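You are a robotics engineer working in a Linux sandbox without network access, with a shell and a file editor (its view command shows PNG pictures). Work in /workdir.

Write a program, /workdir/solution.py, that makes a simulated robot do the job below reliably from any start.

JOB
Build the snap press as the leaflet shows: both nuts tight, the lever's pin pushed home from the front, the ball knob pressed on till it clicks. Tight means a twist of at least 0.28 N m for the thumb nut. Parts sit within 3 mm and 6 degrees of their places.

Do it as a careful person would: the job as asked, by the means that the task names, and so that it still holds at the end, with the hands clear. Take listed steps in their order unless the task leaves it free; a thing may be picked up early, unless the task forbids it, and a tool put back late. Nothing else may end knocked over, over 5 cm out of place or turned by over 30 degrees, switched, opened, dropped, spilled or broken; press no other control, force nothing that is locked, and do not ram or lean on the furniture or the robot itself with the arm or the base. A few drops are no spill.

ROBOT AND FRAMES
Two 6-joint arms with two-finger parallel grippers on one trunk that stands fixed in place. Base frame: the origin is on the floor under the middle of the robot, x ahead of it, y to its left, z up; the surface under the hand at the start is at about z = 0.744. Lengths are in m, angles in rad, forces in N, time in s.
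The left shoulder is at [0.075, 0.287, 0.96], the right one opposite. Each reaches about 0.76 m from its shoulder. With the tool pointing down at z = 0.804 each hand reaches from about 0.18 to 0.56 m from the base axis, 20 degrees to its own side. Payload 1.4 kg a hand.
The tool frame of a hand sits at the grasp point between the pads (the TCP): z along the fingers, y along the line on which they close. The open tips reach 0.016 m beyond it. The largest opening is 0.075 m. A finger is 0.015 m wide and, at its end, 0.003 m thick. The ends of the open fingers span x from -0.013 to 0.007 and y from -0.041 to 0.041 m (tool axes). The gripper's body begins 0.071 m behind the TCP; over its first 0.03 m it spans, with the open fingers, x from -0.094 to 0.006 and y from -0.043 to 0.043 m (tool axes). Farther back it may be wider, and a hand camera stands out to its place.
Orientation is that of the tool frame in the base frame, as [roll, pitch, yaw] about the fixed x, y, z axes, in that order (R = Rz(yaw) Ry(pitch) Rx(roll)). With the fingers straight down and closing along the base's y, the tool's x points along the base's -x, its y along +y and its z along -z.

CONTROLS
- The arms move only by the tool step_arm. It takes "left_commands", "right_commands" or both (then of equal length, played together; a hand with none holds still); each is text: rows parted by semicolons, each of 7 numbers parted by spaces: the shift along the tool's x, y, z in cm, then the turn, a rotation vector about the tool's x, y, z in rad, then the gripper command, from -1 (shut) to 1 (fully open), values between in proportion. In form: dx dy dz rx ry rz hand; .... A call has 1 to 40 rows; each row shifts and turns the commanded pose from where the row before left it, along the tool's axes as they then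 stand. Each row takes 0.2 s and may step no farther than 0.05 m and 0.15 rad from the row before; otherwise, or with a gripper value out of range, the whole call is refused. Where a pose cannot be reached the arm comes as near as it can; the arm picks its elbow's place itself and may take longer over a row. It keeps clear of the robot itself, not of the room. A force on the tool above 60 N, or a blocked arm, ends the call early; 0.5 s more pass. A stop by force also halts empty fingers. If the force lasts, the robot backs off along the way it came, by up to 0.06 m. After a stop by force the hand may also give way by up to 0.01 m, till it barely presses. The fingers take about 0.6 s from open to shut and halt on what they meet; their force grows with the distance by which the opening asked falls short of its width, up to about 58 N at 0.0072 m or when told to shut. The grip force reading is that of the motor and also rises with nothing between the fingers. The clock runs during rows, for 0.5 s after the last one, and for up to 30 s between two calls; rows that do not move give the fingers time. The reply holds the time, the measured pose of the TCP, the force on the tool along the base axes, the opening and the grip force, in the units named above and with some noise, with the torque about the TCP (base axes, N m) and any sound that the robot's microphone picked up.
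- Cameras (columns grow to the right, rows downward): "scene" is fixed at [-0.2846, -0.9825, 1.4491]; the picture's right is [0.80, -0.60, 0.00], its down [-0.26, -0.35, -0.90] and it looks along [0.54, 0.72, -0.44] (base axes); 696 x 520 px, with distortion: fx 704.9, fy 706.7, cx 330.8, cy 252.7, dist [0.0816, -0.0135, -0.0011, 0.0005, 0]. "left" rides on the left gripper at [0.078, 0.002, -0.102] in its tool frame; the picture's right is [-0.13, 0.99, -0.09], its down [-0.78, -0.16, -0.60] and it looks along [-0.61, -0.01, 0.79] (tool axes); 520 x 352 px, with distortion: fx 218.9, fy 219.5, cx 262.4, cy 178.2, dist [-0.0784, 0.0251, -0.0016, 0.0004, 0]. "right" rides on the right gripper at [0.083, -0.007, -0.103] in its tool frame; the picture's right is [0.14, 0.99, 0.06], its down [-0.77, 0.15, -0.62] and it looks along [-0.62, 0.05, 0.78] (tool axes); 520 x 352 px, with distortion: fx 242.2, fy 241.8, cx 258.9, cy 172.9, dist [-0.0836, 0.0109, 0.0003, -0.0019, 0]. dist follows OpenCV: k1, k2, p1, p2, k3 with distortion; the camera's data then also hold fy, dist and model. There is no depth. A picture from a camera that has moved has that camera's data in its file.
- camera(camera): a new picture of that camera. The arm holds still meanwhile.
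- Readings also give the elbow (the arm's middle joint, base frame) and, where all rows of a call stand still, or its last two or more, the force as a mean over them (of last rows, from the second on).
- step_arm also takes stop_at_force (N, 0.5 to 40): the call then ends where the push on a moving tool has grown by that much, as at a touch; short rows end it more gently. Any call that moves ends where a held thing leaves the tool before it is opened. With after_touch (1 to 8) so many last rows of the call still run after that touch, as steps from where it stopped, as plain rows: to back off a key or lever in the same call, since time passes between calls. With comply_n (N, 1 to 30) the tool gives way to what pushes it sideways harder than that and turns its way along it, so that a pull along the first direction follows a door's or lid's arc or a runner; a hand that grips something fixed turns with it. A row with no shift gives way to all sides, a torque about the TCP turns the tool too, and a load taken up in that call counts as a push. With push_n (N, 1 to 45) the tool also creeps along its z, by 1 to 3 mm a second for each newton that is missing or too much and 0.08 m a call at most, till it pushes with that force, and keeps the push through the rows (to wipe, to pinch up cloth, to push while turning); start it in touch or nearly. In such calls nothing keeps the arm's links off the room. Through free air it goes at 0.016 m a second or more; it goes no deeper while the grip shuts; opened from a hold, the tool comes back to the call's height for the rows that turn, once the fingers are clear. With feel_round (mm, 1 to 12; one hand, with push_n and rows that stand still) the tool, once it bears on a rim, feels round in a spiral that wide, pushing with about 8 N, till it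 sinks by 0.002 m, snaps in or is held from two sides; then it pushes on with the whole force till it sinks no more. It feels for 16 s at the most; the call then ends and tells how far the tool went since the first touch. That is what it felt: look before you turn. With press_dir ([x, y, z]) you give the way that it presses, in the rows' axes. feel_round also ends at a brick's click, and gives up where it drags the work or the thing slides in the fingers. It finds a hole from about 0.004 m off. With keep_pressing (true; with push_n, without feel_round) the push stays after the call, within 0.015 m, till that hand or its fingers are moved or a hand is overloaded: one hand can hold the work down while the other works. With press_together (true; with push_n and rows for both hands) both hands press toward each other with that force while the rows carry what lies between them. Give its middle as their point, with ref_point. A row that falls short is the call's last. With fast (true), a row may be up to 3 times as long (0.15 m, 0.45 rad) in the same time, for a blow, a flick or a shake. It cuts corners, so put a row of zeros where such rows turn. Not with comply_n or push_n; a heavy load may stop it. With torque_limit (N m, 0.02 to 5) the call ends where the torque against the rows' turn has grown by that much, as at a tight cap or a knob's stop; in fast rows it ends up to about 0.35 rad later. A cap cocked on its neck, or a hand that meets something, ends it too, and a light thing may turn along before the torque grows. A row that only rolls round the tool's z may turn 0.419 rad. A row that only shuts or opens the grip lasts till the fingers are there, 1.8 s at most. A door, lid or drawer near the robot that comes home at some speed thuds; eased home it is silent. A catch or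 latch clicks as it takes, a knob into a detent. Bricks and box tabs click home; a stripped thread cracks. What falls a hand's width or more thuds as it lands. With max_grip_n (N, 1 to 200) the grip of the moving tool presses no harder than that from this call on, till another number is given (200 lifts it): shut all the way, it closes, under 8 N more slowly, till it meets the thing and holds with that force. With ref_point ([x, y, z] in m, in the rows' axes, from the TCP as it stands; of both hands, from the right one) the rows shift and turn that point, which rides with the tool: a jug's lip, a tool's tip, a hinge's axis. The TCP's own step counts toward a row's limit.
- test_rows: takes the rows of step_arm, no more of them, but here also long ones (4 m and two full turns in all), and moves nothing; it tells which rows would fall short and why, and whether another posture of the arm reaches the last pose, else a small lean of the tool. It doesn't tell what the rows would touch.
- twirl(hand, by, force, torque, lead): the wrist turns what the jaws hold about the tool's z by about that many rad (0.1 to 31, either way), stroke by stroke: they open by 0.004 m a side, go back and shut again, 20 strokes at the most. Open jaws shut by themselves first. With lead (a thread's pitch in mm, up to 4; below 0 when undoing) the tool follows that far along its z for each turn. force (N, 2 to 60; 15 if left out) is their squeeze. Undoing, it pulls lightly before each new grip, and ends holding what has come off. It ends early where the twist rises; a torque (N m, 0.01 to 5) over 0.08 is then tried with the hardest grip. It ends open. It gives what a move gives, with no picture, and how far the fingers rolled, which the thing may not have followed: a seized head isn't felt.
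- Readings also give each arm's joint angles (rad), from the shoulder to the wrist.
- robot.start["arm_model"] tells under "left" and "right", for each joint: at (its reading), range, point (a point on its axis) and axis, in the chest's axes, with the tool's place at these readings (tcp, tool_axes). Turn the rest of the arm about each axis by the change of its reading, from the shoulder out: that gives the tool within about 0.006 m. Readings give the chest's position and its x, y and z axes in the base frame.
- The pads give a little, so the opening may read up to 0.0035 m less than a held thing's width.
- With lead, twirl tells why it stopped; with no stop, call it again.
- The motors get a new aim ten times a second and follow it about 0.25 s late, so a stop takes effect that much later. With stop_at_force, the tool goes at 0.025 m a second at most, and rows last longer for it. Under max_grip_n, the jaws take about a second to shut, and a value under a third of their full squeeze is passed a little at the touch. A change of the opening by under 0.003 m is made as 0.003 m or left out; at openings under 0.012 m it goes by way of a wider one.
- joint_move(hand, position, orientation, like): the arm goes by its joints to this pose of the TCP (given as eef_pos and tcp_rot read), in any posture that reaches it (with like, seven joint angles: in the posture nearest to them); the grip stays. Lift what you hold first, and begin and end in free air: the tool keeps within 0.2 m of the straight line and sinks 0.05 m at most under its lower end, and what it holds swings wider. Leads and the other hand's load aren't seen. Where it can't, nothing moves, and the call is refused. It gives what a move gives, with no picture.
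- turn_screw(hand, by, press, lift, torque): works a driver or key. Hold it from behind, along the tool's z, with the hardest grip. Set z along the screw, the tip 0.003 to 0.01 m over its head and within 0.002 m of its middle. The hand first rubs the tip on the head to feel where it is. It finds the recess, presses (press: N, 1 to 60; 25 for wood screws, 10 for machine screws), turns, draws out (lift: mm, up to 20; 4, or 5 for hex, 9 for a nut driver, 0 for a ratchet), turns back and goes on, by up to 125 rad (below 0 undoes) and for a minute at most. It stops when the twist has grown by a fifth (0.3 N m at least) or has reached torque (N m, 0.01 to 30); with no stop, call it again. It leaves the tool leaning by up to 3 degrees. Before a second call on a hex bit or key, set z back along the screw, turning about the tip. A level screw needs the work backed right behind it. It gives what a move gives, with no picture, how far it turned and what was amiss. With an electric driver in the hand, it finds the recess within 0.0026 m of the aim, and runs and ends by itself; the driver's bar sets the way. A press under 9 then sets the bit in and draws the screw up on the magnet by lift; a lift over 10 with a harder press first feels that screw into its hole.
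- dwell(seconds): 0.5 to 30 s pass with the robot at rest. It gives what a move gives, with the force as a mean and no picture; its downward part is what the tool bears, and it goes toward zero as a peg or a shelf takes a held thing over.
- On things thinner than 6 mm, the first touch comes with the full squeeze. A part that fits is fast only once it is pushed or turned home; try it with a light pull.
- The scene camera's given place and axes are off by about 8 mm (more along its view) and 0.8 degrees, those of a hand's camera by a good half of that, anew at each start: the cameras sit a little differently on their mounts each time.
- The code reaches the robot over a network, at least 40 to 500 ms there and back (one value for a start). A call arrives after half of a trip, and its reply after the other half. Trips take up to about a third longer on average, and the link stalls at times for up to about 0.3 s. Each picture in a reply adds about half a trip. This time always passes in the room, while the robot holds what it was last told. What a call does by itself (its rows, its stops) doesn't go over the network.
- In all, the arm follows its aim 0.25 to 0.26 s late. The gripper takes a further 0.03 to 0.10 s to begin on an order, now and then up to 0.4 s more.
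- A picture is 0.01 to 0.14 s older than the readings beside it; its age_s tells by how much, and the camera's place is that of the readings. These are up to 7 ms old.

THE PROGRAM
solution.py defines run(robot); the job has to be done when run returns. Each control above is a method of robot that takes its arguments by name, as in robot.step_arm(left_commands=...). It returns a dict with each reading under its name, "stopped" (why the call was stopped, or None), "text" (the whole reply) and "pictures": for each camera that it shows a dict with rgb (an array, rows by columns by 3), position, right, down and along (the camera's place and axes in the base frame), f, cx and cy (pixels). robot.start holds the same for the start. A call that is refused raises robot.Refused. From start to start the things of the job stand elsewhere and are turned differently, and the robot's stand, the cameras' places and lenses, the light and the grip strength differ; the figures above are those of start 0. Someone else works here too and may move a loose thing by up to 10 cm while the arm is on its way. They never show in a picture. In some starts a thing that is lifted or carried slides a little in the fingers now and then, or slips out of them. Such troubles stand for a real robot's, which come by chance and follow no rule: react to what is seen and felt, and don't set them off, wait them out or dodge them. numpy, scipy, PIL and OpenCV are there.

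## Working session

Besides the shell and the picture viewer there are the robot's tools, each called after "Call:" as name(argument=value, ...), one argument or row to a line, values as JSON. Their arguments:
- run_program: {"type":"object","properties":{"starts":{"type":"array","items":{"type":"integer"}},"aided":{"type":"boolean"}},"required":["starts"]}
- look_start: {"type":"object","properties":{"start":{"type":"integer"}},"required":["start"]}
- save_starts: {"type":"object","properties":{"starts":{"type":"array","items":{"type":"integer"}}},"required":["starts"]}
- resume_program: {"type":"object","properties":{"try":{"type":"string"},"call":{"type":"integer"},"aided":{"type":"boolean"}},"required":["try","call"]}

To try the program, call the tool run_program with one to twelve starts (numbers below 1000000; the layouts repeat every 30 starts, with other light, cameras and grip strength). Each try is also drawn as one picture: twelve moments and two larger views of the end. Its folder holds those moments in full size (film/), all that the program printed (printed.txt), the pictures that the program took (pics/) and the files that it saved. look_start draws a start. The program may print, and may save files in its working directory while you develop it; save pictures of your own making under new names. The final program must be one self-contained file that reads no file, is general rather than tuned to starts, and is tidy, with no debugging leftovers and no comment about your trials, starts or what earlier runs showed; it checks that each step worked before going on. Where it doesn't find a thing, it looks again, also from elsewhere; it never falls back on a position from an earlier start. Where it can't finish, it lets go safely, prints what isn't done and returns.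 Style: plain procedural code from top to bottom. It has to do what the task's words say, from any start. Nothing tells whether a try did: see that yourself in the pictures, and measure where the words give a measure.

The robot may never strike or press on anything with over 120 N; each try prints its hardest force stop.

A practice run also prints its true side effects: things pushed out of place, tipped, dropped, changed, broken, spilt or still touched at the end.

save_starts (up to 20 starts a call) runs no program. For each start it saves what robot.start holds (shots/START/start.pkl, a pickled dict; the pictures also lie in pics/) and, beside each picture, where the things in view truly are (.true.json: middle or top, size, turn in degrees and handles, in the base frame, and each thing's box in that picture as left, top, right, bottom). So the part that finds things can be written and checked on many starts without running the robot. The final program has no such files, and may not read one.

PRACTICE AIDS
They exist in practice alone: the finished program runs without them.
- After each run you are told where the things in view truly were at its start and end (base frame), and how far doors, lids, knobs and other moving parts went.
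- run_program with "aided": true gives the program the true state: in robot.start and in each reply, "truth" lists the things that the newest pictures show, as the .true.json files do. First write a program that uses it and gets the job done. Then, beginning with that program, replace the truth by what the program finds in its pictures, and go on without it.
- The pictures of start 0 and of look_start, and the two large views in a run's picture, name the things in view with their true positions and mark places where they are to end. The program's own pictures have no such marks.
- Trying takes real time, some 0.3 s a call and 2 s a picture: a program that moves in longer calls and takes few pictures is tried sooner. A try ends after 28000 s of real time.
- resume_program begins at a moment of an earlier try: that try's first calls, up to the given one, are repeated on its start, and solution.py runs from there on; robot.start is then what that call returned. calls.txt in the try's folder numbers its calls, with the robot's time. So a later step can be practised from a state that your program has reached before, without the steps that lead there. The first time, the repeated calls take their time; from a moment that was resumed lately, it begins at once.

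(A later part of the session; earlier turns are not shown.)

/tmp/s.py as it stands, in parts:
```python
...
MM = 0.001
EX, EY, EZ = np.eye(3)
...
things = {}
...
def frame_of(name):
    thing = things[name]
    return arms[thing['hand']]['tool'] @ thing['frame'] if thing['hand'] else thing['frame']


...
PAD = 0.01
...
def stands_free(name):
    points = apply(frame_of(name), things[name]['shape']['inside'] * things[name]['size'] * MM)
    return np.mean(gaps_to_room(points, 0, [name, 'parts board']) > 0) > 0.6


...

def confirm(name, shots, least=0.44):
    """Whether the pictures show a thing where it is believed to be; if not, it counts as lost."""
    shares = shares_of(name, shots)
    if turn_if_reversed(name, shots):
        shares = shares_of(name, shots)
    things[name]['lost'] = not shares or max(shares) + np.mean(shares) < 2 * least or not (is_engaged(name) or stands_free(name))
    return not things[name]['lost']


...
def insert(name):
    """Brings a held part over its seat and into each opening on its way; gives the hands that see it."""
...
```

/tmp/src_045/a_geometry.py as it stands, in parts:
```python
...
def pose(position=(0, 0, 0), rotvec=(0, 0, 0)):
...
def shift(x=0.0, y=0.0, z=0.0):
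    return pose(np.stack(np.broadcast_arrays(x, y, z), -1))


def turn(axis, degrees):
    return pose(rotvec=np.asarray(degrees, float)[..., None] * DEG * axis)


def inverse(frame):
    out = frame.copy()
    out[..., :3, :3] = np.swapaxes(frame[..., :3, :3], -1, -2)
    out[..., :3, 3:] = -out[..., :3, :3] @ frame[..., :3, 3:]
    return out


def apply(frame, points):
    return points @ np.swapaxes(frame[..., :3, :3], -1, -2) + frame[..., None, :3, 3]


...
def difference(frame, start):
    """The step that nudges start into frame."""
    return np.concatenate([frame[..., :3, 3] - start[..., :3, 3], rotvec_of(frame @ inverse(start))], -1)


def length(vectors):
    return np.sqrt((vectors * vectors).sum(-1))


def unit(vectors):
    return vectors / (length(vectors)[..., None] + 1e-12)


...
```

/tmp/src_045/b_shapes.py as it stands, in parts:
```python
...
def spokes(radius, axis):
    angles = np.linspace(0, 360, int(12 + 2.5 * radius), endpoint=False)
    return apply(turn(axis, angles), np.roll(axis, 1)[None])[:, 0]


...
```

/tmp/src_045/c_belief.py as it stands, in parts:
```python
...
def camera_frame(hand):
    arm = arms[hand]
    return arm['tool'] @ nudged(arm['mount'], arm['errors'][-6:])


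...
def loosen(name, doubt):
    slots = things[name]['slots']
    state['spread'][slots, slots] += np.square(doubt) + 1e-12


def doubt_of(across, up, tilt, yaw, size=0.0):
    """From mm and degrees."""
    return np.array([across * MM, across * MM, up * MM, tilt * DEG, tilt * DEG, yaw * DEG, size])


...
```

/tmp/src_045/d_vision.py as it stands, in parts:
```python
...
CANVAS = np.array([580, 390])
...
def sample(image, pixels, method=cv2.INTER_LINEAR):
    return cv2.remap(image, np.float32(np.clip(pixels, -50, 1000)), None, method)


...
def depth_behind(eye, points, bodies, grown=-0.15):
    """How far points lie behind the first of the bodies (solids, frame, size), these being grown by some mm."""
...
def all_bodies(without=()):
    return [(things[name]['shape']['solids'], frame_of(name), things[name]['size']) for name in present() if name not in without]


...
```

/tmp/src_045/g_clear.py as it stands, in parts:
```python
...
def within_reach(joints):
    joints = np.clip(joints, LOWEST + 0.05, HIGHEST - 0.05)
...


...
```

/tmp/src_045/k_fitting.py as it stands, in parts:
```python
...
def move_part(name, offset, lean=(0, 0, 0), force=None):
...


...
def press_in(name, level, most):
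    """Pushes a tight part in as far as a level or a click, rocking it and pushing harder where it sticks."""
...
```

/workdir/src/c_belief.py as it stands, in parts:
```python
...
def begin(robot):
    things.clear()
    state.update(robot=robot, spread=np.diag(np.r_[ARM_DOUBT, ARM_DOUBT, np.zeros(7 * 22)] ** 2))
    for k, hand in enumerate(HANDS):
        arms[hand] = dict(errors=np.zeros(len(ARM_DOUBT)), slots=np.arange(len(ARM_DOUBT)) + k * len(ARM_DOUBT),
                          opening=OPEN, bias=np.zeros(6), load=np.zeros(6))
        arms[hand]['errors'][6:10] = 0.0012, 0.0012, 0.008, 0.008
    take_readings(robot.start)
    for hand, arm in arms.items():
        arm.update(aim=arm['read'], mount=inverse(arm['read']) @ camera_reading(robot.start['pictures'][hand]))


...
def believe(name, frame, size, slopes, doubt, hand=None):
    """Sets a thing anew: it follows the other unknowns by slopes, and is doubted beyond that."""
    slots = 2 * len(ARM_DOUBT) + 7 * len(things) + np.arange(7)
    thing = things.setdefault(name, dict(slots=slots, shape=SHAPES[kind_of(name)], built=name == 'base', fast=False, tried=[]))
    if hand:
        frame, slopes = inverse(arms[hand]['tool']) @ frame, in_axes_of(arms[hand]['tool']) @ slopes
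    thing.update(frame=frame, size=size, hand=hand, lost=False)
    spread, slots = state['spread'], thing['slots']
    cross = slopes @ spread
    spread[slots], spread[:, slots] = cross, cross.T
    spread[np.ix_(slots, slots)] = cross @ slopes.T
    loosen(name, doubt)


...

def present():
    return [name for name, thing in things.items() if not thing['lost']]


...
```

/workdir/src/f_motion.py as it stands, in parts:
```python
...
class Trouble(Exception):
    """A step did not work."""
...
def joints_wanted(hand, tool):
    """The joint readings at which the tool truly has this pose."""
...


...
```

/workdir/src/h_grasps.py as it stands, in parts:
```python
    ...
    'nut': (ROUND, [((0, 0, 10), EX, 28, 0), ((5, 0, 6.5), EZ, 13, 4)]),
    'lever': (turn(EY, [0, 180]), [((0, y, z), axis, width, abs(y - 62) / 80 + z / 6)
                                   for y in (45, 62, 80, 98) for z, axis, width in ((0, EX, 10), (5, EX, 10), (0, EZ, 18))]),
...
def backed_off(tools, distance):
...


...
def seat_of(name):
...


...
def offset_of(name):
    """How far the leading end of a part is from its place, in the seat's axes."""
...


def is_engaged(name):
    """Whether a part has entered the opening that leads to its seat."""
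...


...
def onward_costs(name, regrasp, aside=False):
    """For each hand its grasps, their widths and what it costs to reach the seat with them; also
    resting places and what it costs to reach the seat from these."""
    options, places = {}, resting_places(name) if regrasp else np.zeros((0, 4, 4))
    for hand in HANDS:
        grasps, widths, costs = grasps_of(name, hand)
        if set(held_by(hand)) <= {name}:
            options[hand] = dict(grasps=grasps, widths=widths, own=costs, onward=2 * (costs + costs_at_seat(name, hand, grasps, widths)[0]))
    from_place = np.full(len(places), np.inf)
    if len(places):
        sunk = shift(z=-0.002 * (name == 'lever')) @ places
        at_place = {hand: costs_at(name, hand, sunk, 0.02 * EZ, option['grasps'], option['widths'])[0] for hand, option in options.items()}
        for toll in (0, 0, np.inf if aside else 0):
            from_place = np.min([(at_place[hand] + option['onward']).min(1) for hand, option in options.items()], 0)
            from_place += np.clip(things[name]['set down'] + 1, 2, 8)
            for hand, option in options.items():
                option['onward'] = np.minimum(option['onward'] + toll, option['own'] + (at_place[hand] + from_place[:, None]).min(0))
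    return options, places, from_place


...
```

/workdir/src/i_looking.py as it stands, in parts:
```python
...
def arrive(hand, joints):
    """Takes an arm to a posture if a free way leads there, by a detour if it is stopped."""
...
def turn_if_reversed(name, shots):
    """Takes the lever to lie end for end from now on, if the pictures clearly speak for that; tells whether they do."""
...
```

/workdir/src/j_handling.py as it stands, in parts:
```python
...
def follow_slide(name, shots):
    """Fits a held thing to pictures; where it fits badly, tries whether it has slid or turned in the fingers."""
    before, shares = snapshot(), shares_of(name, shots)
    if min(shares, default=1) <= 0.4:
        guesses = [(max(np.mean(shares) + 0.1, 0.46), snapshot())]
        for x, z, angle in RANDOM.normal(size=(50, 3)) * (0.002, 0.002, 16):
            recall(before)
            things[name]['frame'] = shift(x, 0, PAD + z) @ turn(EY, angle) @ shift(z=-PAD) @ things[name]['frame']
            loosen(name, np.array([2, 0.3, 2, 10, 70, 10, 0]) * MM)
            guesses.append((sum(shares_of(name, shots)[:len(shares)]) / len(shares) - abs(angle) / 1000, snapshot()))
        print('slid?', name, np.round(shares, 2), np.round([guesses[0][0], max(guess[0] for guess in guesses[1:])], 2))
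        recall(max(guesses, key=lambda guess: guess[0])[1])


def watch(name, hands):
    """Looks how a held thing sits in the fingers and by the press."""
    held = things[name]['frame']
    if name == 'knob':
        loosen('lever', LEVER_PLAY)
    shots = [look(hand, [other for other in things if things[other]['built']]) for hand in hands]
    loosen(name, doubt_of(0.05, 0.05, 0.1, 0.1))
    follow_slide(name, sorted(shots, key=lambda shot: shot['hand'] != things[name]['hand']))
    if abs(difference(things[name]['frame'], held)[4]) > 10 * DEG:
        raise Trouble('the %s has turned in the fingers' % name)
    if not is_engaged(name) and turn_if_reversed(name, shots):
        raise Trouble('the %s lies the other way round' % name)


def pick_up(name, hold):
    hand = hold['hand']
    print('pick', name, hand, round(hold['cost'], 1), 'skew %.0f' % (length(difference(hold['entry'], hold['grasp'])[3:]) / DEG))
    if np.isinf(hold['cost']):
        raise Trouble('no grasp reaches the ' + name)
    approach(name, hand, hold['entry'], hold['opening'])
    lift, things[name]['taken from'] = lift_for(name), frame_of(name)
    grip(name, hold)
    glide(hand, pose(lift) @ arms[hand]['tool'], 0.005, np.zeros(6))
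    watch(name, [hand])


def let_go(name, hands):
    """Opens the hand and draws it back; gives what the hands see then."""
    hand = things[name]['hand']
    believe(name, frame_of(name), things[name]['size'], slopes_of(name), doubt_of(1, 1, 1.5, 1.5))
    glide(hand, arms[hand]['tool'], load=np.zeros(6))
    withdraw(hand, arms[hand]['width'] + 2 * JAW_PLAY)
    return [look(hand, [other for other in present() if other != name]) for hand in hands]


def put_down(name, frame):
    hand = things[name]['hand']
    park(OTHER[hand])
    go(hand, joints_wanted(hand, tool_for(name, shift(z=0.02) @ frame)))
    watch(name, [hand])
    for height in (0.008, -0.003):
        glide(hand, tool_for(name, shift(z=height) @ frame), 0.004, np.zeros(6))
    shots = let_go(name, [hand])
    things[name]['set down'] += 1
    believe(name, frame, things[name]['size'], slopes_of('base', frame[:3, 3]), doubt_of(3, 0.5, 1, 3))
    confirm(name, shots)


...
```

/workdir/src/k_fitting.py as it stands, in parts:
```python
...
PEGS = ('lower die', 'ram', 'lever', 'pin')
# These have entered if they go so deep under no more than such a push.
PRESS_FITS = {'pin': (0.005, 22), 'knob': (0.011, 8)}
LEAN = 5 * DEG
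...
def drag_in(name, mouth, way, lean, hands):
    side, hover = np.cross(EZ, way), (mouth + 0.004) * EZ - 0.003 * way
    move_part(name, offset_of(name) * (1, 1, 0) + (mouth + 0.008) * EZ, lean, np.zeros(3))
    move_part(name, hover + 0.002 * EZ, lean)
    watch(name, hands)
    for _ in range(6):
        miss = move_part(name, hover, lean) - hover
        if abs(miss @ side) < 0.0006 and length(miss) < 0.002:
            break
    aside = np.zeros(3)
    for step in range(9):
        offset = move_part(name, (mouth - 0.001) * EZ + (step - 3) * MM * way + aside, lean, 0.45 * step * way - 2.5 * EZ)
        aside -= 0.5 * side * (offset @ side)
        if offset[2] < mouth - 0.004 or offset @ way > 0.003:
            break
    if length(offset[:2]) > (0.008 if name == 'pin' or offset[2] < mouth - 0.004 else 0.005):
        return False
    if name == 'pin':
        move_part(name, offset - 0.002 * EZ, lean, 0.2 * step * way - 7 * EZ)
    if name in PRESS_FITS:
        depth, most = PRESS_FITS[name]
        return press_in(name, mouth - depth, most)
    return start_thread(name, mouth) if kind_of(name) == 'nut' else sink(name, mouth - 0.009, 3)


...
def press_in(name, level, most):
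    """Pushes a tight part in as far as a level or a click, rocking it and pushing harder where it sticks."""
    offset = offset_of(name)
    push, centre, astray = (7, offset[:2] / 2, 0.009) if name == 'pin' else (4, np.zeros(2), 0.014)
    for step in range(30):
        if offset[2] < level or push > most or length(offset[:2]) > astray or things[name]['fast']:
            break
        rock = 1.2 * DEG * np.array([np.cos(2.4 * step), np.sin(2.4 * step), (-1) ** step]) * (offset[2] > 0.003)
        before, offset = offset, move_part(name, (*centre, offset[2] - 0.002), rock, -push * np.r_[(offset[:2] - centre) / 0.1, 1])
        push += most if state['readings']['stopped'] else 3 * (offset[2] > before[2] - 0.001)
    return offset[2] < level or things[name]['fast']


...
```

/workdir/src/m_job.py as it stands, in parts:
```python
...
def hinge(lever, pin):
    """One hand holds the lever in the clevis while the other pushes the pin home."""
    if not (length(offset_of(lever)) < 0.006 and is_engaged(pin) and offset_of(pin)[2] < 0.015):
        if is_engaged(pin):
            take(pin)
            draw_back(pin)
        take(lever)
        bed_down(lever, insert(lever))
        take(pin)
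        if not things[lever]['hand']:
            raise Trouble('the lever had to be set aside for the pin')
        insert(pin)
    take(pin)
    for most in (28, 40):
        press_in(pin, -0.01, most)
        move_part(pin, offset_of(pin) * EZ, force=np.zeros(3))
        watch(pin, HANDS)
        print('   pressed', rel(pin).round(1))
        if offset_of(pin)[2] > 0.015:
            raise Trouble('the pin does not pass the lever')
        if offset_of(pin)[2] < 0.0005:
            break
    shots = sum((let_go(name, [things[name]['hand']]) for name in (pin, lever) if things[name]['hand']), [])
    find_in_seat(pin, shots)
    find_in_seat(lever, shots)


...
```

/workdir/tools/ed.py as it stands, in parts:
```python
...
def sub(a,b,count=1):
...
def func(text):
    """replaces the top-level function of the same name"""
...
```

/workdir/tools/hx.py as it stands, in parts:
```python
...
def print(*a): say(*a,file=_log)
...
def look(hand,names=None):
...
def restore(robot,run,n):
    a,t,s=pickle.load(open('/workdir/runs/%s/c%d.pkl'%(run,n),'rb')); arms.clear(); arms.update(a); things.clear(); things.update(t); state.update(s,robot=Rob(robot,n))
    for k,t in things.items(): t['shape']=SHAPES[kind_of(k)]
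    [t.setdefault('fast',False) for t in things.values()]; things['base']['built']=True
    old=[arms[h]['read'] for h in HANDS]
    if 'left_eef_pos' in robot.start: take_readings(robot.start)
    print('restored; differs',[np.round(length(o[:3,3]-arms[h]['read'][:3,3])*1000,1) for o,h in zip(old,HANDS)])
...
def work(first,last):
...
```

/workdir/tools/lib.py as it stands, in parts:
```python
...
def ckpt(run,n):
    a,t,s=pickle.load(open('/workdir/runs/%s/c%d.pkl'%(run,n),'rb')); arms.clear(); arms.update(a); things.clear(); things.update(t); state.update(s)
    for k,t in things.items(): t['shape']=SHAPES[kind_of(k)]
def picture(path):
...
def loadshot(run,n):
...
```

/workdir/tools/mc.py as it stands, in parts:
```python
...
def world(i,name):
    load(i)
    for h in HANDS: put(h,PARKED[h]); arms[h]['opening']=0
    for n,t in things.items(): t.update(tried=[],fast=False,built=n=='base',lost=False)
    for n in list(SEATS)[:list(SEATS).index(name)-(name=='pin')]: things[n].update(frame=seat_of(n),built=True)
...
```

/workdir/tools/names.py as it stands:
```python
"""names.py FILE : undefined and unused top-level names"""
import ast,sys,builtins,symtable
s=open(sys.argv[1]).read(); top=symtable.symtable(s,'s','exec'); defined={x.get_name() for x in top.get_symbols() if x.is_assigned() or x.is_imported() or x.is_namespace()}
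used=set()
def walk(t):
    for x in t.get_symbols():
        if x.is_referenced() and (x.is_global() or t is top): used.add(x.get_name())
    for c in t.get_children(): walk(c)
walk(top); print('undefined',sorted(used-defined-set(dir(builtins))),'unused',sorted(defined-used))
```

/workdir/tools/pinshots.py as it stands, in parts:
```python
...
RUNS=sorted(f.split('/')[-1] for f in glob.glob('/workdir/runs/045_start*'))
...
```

```bash
cd /workdir/tools; python - <<'E'
from ed import *
sub("opening=OPEN, bias=np.zeros(6), load=np.zeros(6))","opening=OPEN, bias=np.zeros(6), load=np.zeros(6), adrift=False)")
sub("built=name == 'base', fast=False, tried=[]))","built=name == 'base', fast=False, tried=[], rests=0))")
sub("things[name]['set down'] + 1","things[name]['rests'] + 1"); sub("things[name]['set down'] += 1","things[name]['rests'] += 1")
sub("shift(z=-0.002 * (name == 'lever'))","shift(z=-0.0025 * (name == 'lever'))")
sub("abs(y - 62) / 80 + z / 6)","abs(y - 62) / 80 + z / 10)")
sub('''    if min(shares, default=1) <= 0.4:
        guesses''','''    if min(shares, default=1) <= 0.4 and name != 'pin':
        guesses''')
func('''
def watch(name, hands):
    """Looks how a held thing sits in the fingers and by the press."""
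    thing, held = things[name], things[name]['frame']
    if name == 'knob':
        loosen('lever', LEVER_PLAY)
    shots = [look(hand, built()) for hand in hands]
    loosen(name, doubt_of(0.05, 0.05, 0.1, 0.1))
    follow_slide(name, sorted(shots, key=lambda shot: shot['hand'] != thing['hand']))
    if name == 'pin':
        # These views tell where the end of its head is, but not how it is turned.
        thing['frame'] = pose((thing['frame'] - held)[:3] @ (0, 0, 0.013, 1)) @ held
    if abs(difference(thing['frame'], held)[4]) > 10 * DEG:
        raise Trouble('the %s has turned in the fingers' % name)
    if not is_engaged(name) and turn_if_reversed(name, shots):
        raise Trouble('the %s lies the other way round' % name)


def shaft_evidence(shot, frame):
    """How straight the stripes of light and shade run along the pin's shaft, if the pin has this frame; from 0 to 1."""
    camera, size = shot['camera'], things['pin']['size']
    axis = apply(frame, np.outer(np.arange(-25, -2), EZ) * size * MM)
    bodies = all_bodies(['pin']) + [(things['pin']['shape']['solids'][:1], frame, size)]
    shown = np.maximum(depth_behind(camera[:3, 3], axis, bodies, 1), depth_behind(camera[:3, 3], axis, shot['grippers'], 3)) <= 0
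    points = apply(inverse(camera), axis)
    pixels = points[:, :2] / points[:, 2:] * shot['f'] + CANVAS / 2
    shown &= sample(shot['valid'], pixels[None], cv2.INTER_NEAREST)[0] > 0
    span, radius = length(pixels[-1] - pixels[0]) * shown.mean(), 0.0045 / points[0, 2] * shot['f'] + 1
    if span < 5 or points[:, 2].min() < 0.03:
        return 0
    across = np.outer(np.arange(-radius, radius, 0.5), unit(pixels[-1] - pixels[0])[::-1] * (1, -1))
    slopes = np.diff(sample(shot['image'], pixels[shown, None] + across, cv2.INTER_CUBIC)[..., 0])
    return (slopes.mean(0) ** 2).sum() / ((slopes ** 2).mean(0).sum() + 10) * min(span / 15, 1)


def sight_shaft(pin):
    """Shows the pin from the side to the other hand's camera, before several backgrounds, to see whether it has turned."""
    hand, held, angles = things[pin]['hand'], things[pin]['frame'], np.arange(-135, 136)
    middle, start = pose(held[:3] @ (0, 0, 0.007, 1)), arms[hand]['tool']
    holds, evidence = middle @ turn(EY, angles) @ inverse(middle) @ held, 0.5 * (angles == 0) - np.abs(angles) / 200
    for rise in (0.024, 0.012, 0):
        arrive(hand, within_reach(joints_wanted(hand, shift(z=rise / 2) @ backed_off(start, rise))))
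        shot = look(OTHER[hand], built())
        evidence += [shaft_evidence(shot, frame) for frame in arms[hand]['tool'] @ holds]
    print('shaft', angles[evidence.argmax()], evidence.max().round(2), angles[np.argsort(-evidence)[1]], evidence[115:156:5].round(1), evidence[np.abs(angles) > 20].max().round(2))
    things[pin]['frame'] = holds[evidence.argmax()]
    if abs(angles[evidence.argmax()]) > 10:
        raise Trouble('the pin has turned in the fingers')
''')
sub('''    watch(name, hands)
    if outside:
        move_part(name, (mouths[0] + 0.008) * EZ)
''','''    watch(name, hands)
    if outside and name == 'pin':
        sight_shaft(name)
    if outside:
        move_part(name, (mouths[0] + 0.008) * EZ)
''')
sub('''def present():''','''def built():
    return [name for name, thing in things.items() if thing['built']]


def present():''')
sub('''        if offset[2] < mouth - 0.004 or offset @ way > 0.003:
            break
    if length(offset[:2]) > (0.008 if name == 'pin' or offset[2] < mouth - 0.004 else 0.005):
        return False
''','''        if offset[2] < mouth - 0.004 or offset @ way > (0.006 if name == 'pin' else 0.003):
            break
    if length(offset[:2]) > (0.008 if offset[2] < mouth - 0.004 else 0.006 if name == 'pin' else 0.005):
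        return False
''')
sub("        return press_in(name, mouth - depth, most)\n","        return press_in(name, mouth - depth, most + min(3 * len(things[name]['tried']), 12))\n")
sub("PRESS_FITS = {'pin': (0.005, 22), 'knob': (0.011, 8)}","PRESS_FITS = {'pin': (0.005, 10), 'knob': (0.011, 5)}")
sub("# These have entered if they go so deep under no more than such a push.","# These have entered if they go so deep under little more than such a push.")
sub("    return offset[2] < level or things[name]['fast']\n","    return offset[2] < level and length(offset[:2]) < astray or things[name]['fast']\n")
sub('''        if offset_of(pin)[2] > 0.015:
            raise''','''        if offset_of(pin)[2] > 0.015 or not is_engaged(pin):
            raise''')
E
grep -n "built\b" ../src/*.py | grep -v "'built'" | cut -c1-120; sed -i "s/\[t.setdefault('fast',False) for t in things.values()\]/[(t.setdefault('fast',False),t.setdefault('rests',0)) for t in things.values()]; [x.setdefault('adrift',True) for x in arms.values()]/" hx.py; sed -i "s/t.update(tried=\[\],fast=False,/t.update(tried=[],rests=0,fast=False,/" mc.py; sed -i "s/for k,t in things.items(): t\['shape'\]=SHAPES\[kind_of(k)\]$/for k,t in things.items(): t['shape']=SHAPES[kind_of(k)]; t.setdefault('rests',0)/" lib.py
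cd ..; for d in runs/04[013]_start*; do awk '/^entered lever/{p=1} p&&/ -(7|1[0-9]|22)\. *\]/{match($0,/-(7|1[0-9]|22)\. *\]/); f=substr($0,RSTART+1,RLENGTH-2)+0} /^entered pin/{printf "%s ", f; p=0}' $d/log.txt; done
```

```text
../src/c_belief.py:145:    thing = things.setdefault(name, dict(slots=slots, shape=SHAPES[kind_of(name)], built=name == 
../src/c_belief.py:186:def built():
../src/j_handling.py:99:    shots = [look(hand, built()) for hand in hands]
../src/j_handling.py:135:        shot = look(OTHER[hand], built())
../src/m_job.py:178:        print('The press is built.')
  19 7 7 16  7 7 10 7 7 7 7 7 7 7 7 7 16 13 10 7 13 7 7 7 7 10 
```

```bash
cd /workdir/tools; python - <<'E'
from ed import *
sub("PRESS_FITS = {'pin': (0.005, 10),","PRESS_FITS = {'pin': (0.005, 13),")
E
sed -n 1,48p ../src/d_vision.py | grep -n -i "colour\|yellow" | cut -c1-200; python - <<'E'
from pinshots import *
def col(run,n):
    s=loadshot(run,n); s['camera']=camera_frame(s['hand']); F=seat_of('pin'); things['pin']['lost']=True
    P=apply(F,np.vstack([r*spokes(0,EZ)+z*EZ for r in (2,5) for z in (4,10)])*MM)
    vis=depth_behind(s['camera'][:3,3],P,all_bodies(['pin'])+s['grippers'],1)<=0
    q=apply(inverse(s['camera']),P); px=q[:,:2]/q[:,2:]*s['f']+CANVAS/2; vis&=sample(s['valid'],px[None],cv2.INTER_NEAREST)[0]>0
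    if vis.sum()<5: return '-'
    c=np.median(sample(s['rgb'],px[vis][None])[0],0)
    return '%s%.0f/%.0f'%(s['hand'][0],100*sample(s['colours']['yellow'],px[vis][None]).mean(),100*np.log((c[0]+3)/(c[2]+3)))
for run in RUNS:
    L=open('/workdir/runs/%s/log.txt'%run).read().split('\n'); out=[]; done=set()
    for i,l in enumerate(L):
        if l.startswith('confirm pin') and length(np.array(re.findall(r'\[(.*?)\]',l)[-1].split()[:3],float))<10:
            for n in [int(x.split()[1]) for x in L[max(i-6,0):i] if x.split()[:1]==['look']][-2:]:
                if n not in done: done.add(n); out.append(col(run,n))
    print(run[9:],*out[:14])
E
```

```text
9:    """Undoes the distortion and works out the edges and colours of a picture."""
23:    shot['colours'] = dict(
25:        yellow=ramp(green - blue, 0.4, 0.9), wood=ramp(red - blue, 0.25, 0.5) * ramp(red - green, 0.8, 0.55),
100 r91/121 l92/131
103 r0/-13 l0/7
105 r100/199 l58/107
109 r68/110 l89/144
76 r0/3 l0/14 r0/1 r0/14 r0/-4 r0/-1
77 r100/181 l70/140
78 r89/131 l81/149
80 r44/86 l52/114
81 r100/159 l76/122
82 r52/113 l21/82
83 r72/135 l30/97
98 r100/183 -
```

```bash
cd /workdir/tools; python - <<'E'
from ed import *
sub('''def confirm(name, shots, least=0.44):''','''def sightings(shot, points, bodies):
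    """The pixels of points, and whether they are in plain view past the bodies and the grippers."""
    eye, seen_as = shot['camera'][:3, 3], apply(inverse(shot['camera']), points)
    pixels = seen_as[:, :2] / np.maximum(seen_as[:, 2:], 0.03) * shot['f'] + CANVAS / 2
    hidden = np.maximum(depth_behind(eye, points, bodies, 1), depth_behind(eye, points, shot['grippers'], 3)) > 0
    return pixels, ~hidden & (seen_as[:, 2] > 0.03) & (sample(shot['valid'], pixels[None], cv2.INTER_NEAREST)[0] > 0)


def shows_brass(shot):
    """Whether a picture has the colour of the pin's head where that is believed to be."""
    points = np.vstack([radius * spokes(0, EZ) + height * EZ for radius in (0.002, 0.005) for height in (0.004, 0.01)])
    pixels, shown = sightings(shot, apply(frame_of('pin'), points), all_bodies(['pin']))
    return sample(shot['colours']['yellow'], pixels[None])[0] @ shown > 0.12 * (shown.sum() + 4)


def confirm(name, shots, least=0.44):''')
sub('''    things[name]['lost'] = not shares or max(shares) + np.mean(shares) < 2 * least or not (is_engaged(name) or stands_free(name))
''','''    fits = shares and max(shares) + np.mean(shares) >= 2 * least and (name != 'pin' or any(map(shows_brass, shots)))
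    things[name]['lost'] = not (fits and (is_engaged(name) or stands_free(name)))
''')
func('''
def shaft_evidence(shot, frame):
    """How straight the stripes of light and shade run along the pin's shaft, if the pin has this frame; from 0 to 1."""
    size, head = things['pin']['size'], things['pin']['shape']['solids'][:1]
    pixels, shown = sightings(shot, apply(frame, np.outer(np.arange(-25, -2), EZ) * size * MM), all_bodies(['pin']) + [(head, frame, size)])
    course, radius = pixels[-1] - pixels[0], 0.0045 / length((frame - shot['camera'])[:3, 3]) * shot['f'] + 1
    span = length(course) * shown.mean()
    if span < 5:
        return 0
    across = np.outer(np.arange(-radius, radius, 0.5), unit(course)[::-1] * (1, -1))
    slopes = np.diff(sample(shot['image'], pixels[shown, None] + across, cv2.INTER_CUBIC)[..., 0])
    return (slopes.mean(0) ** 2).sum() / ((slopes ** 2).mean(0).sum() + 10) * min(span / 15, 1)
''')
E
cd ..; python tools/build.py /tmp/s.py && python tools/names.py /tmp/s.py
cat > solution.py <<'E'
import sys; sys.path.insert(0,'/workdir/tools')
from hx import *
def run(robot):
    restore(robot,'045_start76',773)
    old=lib.grip; todo=[-18]
    def grip(name,hold):
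        old(name,hold)
        if name=='pin' and todo: things[name]['frame']=shift(z=PAD)@turn(EY,todo.pop())@shift(z=-PAD)@things[name]['frame']
    lib.grip=grip
    work(10,12)
E
```

```text
2259 lines
undefined [] unused ['run', 'set_in']
```

Call:
resume_program(
  try="045_start76",
  call=773,
)

```text
start 76: the program ran to its end; ended at 2519 s after 783 calls; force stops 0; side effects: none; picture: runs/048_start76/film.png
truly, at the start (base frame, m): die table middle [0.665, 0.318, 0.752], turned -22.0 degrees; edge fence middle [0.49, -0.409, 0.758], turned 74.0 degrees; lower die middle [0.497, -0.179, 0.779], turned -158.0 degrees; return spring middle [0.425, -0.152, 0.793], turned -100.0 degrees; return spring middle [0.407, -0.26, 0.793], turned -100.0 degrees; guide bar middle [0.356, 0.258, 0.768], turned 93.0 degrees; ram middle [0.504, -0.292, 0.797], turned -127.0 degrees; press head middle [0.473, 0.397, 0.782], turned -100.0 degrees; press lever middle [0.41, 0.278, 0.771], turned 86.0 degrees; pivot pin middle [0.501, -0.236, 0.774], turned -54.0 degrees; thumb nut middle [0.416, -0.206, 0.775], turned -41.0 degrees; thumb nut middle [0.397, -0.313, 0.775], turned 111.0 degrees; ball knob middle [0.34, -0.132, 0.76], turned -83.0 degrees; cone spring middle [0.375, -0.535, 0.775], turned -114.0 degrees; tension disc middle [0.396, -0.487, 0.769], turned -114.0 degrees; tension nut middle [0.426, -0.558, 0.773], turned -114.0 degrees
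truly, at the end (base frame, m): die table middle [0.449, -0.004, 0.769], turned -93.0 degrees; edge fence middle [0.487, -0.006, 0.776], turned 87.0 degrees; lower die middle [0.449, -0.003, 0.775], turned -173.0 degrees; return spring middle [0.446, -0.071, 0.787], turned 95.0 degrees; return spring middle [0.453, 0.064, 0.787], turned -58.0 degrees; guide bar middle [0.45, -0.004, 0.817], turned 87.0 degrees; ram middle [0.45, -0.004, 0.84], turned -80.0 degrees; press head middle [0.449, -0.004, 0.875], turned -93.0 degrees; press lever middle [0.451, 0.046, 0.89], turned 94.0 degrees; pivot pin middle [0.442, -0.027, 0.893], turned 87.0 degrees; thumb nut middle [0.453, 0.064, 0.866], turned 85.0 degrees; thumb nut middle [0.446, -0.072, 0.866], turned -86.0 degrees; ball knob middle [0.455, 0.123, 0.887], turned 0.0 degrees; parts board middle [0.406, 0.267, 0.753], turned -89.0 degrees; tension disc middle [0.396, -0.487, 0.769], turned -114.0 degrees; peg board middle [0.411, -0.233, 0.759], turned -100.0 degrees
BUILT
1674
```

```bash
cd /workdir; grep -v '^       \[' runs/048_start76/log.txt | awk '/look/{l=$2;next}{print l,$0}' | cut -c1-130 | head -50; python tools/pintrk.py 048
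```

```text
 restored; differs [np.float64(0.3), np.float64(0.2)]
 CHECKPOINT 773 10 pin t=1322
 pick lever left 2.4 skew 0
784 grip lever left w 9.7 9.2 s 0.969 [0.6 1.  0.3]
788 carry lever 0.7
798 entered lever 1
808    place [ 1.   1.8 -1.3  0.4 -1.4  0.8]
812 find_near pin [0.03 0.   0.06 0.   0.   0.07 0.08] [ 0.503 -0.232  0.779] [0. 0. 1.]
812 confirm pin [0.48 0.61] [-111.6 -205.5  -73.4   -2.5   89.9   -3.3]
814 confirm pin [0.59] [-111.6 -206.2  -73.7   -2.1   90.    -3.7]
814 pick pin right 1.0 skew 0
822 grip pin right w 17.0 15.9 s 0.969 [-0.6 -0.4 -1.2]
826 carry pin 0.3
835 shaft 27 1.29 24 [-0.   0.   0.   0.1  0.7  0.4  0.6  0.6  0.6] 1.29
835 Trying again: the pin has turned in the fingers
839 entered lever 1
844    place [-1.   1.8  0.6 -0.4  0.8  0.1]
844 carry pin 0.5
853 shaft 0 2.65 -4 [0.7 1.1 1.9 2.4 2.6 1.8 1.3 0.8 0.7] 1.59
918 Trying again: the pin does not go in
933 entered lever 1
938    place [ 0.6  2.5 -0.3 -0.2  0.3  0.8]
938 carry pin 0.5
947 shaft -114 1.62 -113 [0.2 0.3 0.4 0.5 1.1 0.8 0.7 0.6 0.4] 1.62
947 Trying again: the pin has turned in the fingers
947 aside pin 4.8
955 confirm pin [0.19] [-138.     9.4  121.1  119.7   -0.1    0.1]
959 find_near pin [0.22 0.23 0.17 0.21 0.22 0.18 0.  ] [ 0.161 -0.135  0.751] [ 0.     0.997 -0.082]
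959 confirm pin [0.4] [-140.8 -121.7  273.5  -64.5  -72.1  -64.3]
961 find_near pin [0.27 0.26 0.22 0.24 0.2  0.2  0.02] [ 0.128 -0.133  0.749] [ 0.     0.997 -0.083]
961 confirm pin [0.65] [-142.2 -121.1  308.   -66.5  -71.4  -66. ]
963 confirm pin [0.09] [-142.2 -121.1  308.1  -66.5  -71.4  -66. ]
965 find_near pin [0.17 0.17 0.16 0.16 0.16 0.16 0.03] [ 0.336 -0.011  0.752] [0.    0.997 0.077]
965 confirm pin [0.6  0.67 0.72 0.6  0.67] [-135.6    8.2  101.2  -59.6  -49.6  -82.8]
967 confirm pin [0.39] [-135.6    8.2  101.2  -59.6  -49.6  -82.8]
973 find_near pin [0.17 0.18 0.16 0.17 0.16 0.04 0.03] [ 0.337 -0.01   0.752] [0.    0.981 0.196]
973 confirm pin [0.69 0.69 0.74 0.57 0.61 0.39 0.72] [-139.3    9.3  101.4  -61.5  -48.9  -83.3]
975 confirm pin [0.5] [-139.3    9.5  101.7  -61.3  -48.7  -83.1]
979 entered lever 1
984    place [-1.1  1.2 -0.1  0.   0.5  0.4]
984 pick pin right 2.4 skew 0
992 grip pin right w 16.9 15.9 s 0.968 [-0.2 -0.2  0.2]
996 carry pin 0.9
1005 shaft 0 2.14 -4 [1.5 1.6 1.7 1.7 2.1 1.5 1.5 1.4 1.3] 1.52
1010 entered pin 1
1042    pressed [0.3 0.3 0.8 0.7 0.6 0.3]
1042    [1054] stopped in row 2 (right hand): the arm was blocked; the commanded pose is now the measured one stopped in row 2 (ri
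1057    pressed [ 0.3 -0.3  6.1 -2.6 -1.1  1.1]
1065 confirm pin [0.6  0.77] [ 0.2 -0.1  5.8 -1.   0.8  0. ]
1065 confirm lever [0.65 0.61] [-0.1 -0.1 -0.2 -0.5  0.2  0.5]
76 T 
 858 w-150: -4 -1 3 3 4 4 13 
 870 w30: -1 0 4 4 9 
 881 w-120: -4 0 3 4 8 
 892 w60: -4 -1 -1 -1 0 0 1 23 
 907 w-150: -5 1 0 5 9 
 918 w30: -1 (s-2.3 z-4.1) 7N-4 7N-4 10N-4 13N-4 16N-5 19N-5 T T 
 1010 w120: -3 -2 -3 -1 0 0 0 0 1 (s-0.9 z-2.7) 7N-6 E
```

```bash
cd /workdir; ls runs | tail -5; wc -l src/*.py; cat src/m_job.py
```

```text
045_start83
045_start98
046_start81
047_start81
048_start76
   161 src/a_geometry.py
   127 src/b_shapes.py
   197 src/c_belief.py
   219 src/d_vision.py
   144 src/e_search.py
   107 src/f_motion.py
   119 src/g_clear.py
   252 src/h_grasps.py
   260 src/i_looking.py
   313 src/j_handling.py
   127 src/k_fitting.py
    69 src/l_nuts.py
   184 src/m_job.py
  2279 total
# ---------------------------------------------------------------- the job


def set_in(name):
    take(name)
    hands = insert(name)
    sink(name, 0, 8)
    move_part(name, offset_of(name) - 0.002 * EZ, force=-2 * EZ)
    watch(name, hands)
    if np.max(np.abs(offset_of(name) + 0.002 * EZ) - (0.004, 0.004, 0.006)) > 0 and len(things[name]['tried']) % 3:
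        draw_back(name)
        raise Trouble('the %s does not go home' % name)
    find_in_seat(name, let_go(name, hands))


def screw_on(name):
    if things[name]['hand'] or things[name]['lost'] or not is_engaged(name):
        take(name)
        hand, grasp = things[name]['hand'], inverse(things[name]['frame'])
        costs = np.convolve(np.minimum(stroke_costs(name, hand, grasp, arms[hand]['width']), 50), (1, 2, 4, 4, 3, 3, 3, 1, 1)[::-1], 'valid')
        things[name]['frame'] = inverse(STROKE[costs.argmin() + 2] @ grasp)
        if not find_in_seat(name, let_go(name, insert(name))):
            raise Trouble('the %s is not to be seen on its stud' % name)
    tighten(name)


def bed_down(lever, hands):
    """Pushes the lever onto the floor of the clevis and against its end wall, where the holes are in line."""
    for push in (1.5, 3, 5):
        move_part(lever, (0, 0.005, 0.012), force=np.zeros(3))
        move_part(lever, (0, 0.005, -0.001), force=-push * EZ)
        sink(lever, 0.001, 4)
        move_part(lever, (0, -0.003, -0.001), force=(0, -push - 0.5, -1))
        watch(lever, hands)
        print('   place', rel(lever).round(1))
        if (np.abs(offset_of(lever)) < (0.004, 0.004, 0.003)).all():
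            return
    draw_back(lever)
    raise Trouble('the lever does not go home')


def hinge(lever, pin):
    """One hand holds the lever in the clevis while the other pushes the pin home."""
    if not (length(offset_of(lever)) < 0.006 and is_engaged(pin) and offset_of(pin)[2] < 0.015):
        if is_engaged(pin):
            take(pin)
            draw_back(pin)
        take(lever)
        bed_down(lever, insert(lever))
        take(pin)
        if not things[lever]['hand']:
            raise Trouble('the lever had to be set aside for the pin')
        insert(pin)
    take(pin)
    for most in (28, 40):
        press_in(pin, -0.01, most)
        move_part(pin, offset_of(pin) * EZ, force=np.zeros(3))
        watch(pin, HANDS)
        print('   pressed', rel(pin).round(1))
        if offset_of(pin)[2] > 0.015 or not is_engaged(pin):
            raise Trouble('the pin does not pass the lever')
        if offset_of(pin)[2] < 0.0005:
            break
    shots = sum((let_go(name, [things[name]['hand']]) for name in (pin, lever) if things[name]['hand']), [])
    find_in_seat(pin, shots)
    find_in_seat(lever, shots)


def bore_evidence(shot, frames):
    """How much a picture speaks for each frame of the knob, by a dark spot where its bore would be; 0 where it does not show."""
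    seen_as = inverse(shot['camera']) @ frames
    points = apply(seen_as, np.vstack([radius * spokes(0, EZ) for radius in (0.003, 0.007)]))
    pixels = points[..., :2] / points[..., 2:] * shot['f'] + CANVAS / 2
    bore, rim = np.split(np.log(np.maximum(sample(shot['rgb'], pixels)[..., 0], 0) + 5), 2, 1)
    hidden = depth_behind(shot['camera'][:3, 3], frames[:, :3, 3], shot['grippers'], 3) > 0
    facing = (unit(seen_as[:, :3, 3]) * seen_as[:, :3, 2]).sum(1) > 0.35
    return (np.percentile(rim, 25, 1) - np.percentile(bore, 75, 1) - 0.15) * (facing & ~hidden & sample(shot['valid'], pixels).all(1))


def find_bore(name):
    """Shows a knob that may have rolled to the other hand's camera, till its bore is seen."""
    hand, thing = things[name]['hand'], things[name]
    turns = scaled(shift(z=13.8) @ pose(rotvec=Rotation.random(6000, 0).as_rotvec()) @ shift(z=-13.8), thing['size'])
    evidence = bore_evidence(look(hand), frame_of(name) @ turns)
    for roll in (90, -90, 0, 60, -60):
        if evidence.max() > 0.2:
            break
        park(OTHER[hand])
        go(hand, joints_for(hand, shift(0.42, 0, 1.04) @ pointing(-50 * np.sign(FOOT[hand][1]), 85, roll)))
        if face(OTHER[hand], (frame_of(name) @ turns[np.argsort(-evidence)[:600]] @ shift(z=-0.003))[:, :3, 3], 0.13):
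            evidence += bore_evidence(look(OTHER[hand]), frame_of(name) @ turns)
    print('bore', evidence.max().round(2), np.round(np.arccos(turns[evidence.argmax(), 2, 2]) / DEG), (evidence == 0).mean().round(2))
    thing['frame'] = thing['frame'] @ turns[(evidence + 0.03 * turns[:, 2, 2]).argmax()]
    loosen(name, doubt_of(1, 1, 4, 4))


def knob_swing():
    return (inverse(seat_of('lever')) @ frame_of('knob'))[0, 3]


def press_on(name):
    """Presses the knob on till it clicks, and leaves the lever in the middle of its sideways play."""
    if 'taken from' in things[name] and not is_engaged(name):
        if not things[name]['hand']:
            pick_up(name, hold_for(name))
        find_bore(name)
    take(name)
    hand, hands = things[name]['hand'], insert(name)
    clicked = press_in(name, -0.012, 44) and things[name]['fast']
    move_part(name, offset_of(name) * EZ, force=np.zeros(3))
    if not clicked:
        draw_back(name)
        raise Trouble('the knob does not click')
    aim = arms[hand]['tool']
    for _ in range(6):
        watch(name, hands)
        print('   swing %.1f' % (knob_swing() * 1000))
        if abs(knob_swing()) < 0.001:
            break
        aim = seat_of('lever') @ turn(EZ, np.clip(0.25 * knob_swing() / MM, -1, 1)) @ inverse(seat_of('lever')) @ aim
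        glide(hand, aim, 0.004, np.zeros(6))
    loosen('lever', LEVER_PLAY)
    find_in_seat(name, let_go(name, hands))


def is_done(name):
    thing = things[name]
    seated = not thing['lost'] and not thing['hand'] and is_engaged(name) and offset_of(name)[2] < (0.003 if kind_of(name) in ('head', 'nut') else 0.002)
    return seated and (thing['fast'] or kind_of(name) not in ('nut', 'knob')) and (name != 'knob' or abs(knob_swing()) < 0.0025)


def carry_out(step, *names):
    """Repeats a step, now and then with a fresh grasp, till its parts are seen in their seats."""
    for attempt in range(14):
        try:
            empty_hands(names)
            for name in names:
                if attempt % 4 == 3 and things[name]['hand'] and not is_engaged(name):
                    set_aside(name, 30)
            for other in SEATS:
                if things[other]['lost']:
                    seek(other)
            if all(map(is_done, names)):
                for name in names:
                    print('DONE', name, rel(name).round(1))
                    believe_on(name, *SEATS[name][:2], doubt_of(0.3, 0.3, 2, 2) if name == 'lever' else doubt_of(0.3, 0.3, 0.3, 0.3))
                    things[name]['built'] = True
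                return
            step(*names)
        except Trouble as trouble:
            print('Trying again:', trouble)
    raise Trouble('the %s cannot be fitted' % names[-1])


def stand_clear(hand):
    for _ in range(3):
        try:
            for name in held_by(hand):
                if is_engaged(name):
                    let_go(name, [])
                else:
                    set_aside(name)
            park(hand)
            return
        except (Trouble, state['robot'].Refused) as trouble:
            print('The %s hand is not clear yet: %s' % (hand, trouble))


STEPS = [(set_in, name) for name in list(SEATS)[:8]] + [(screw_on, 'nut 1'), (screw_on, 'nut 2'), (hinge, 'lever', 'pin'), (press_on, 'knob')]


def run(robot):
    begin(robot)
    try:
        survey()
        for step in STEPS:
            carry_out(*step)
        print('The press is built.')
    except (Trouble, robot.Refused) as trouble:
        print('Stopped:', trouble)
        print('Not fitted:', ', '.join(name for name in SEATS if not things.get(name, {}).get('built')))
    if 'base' in things:
        stand_clear('right')
        stand_clear('left')
```

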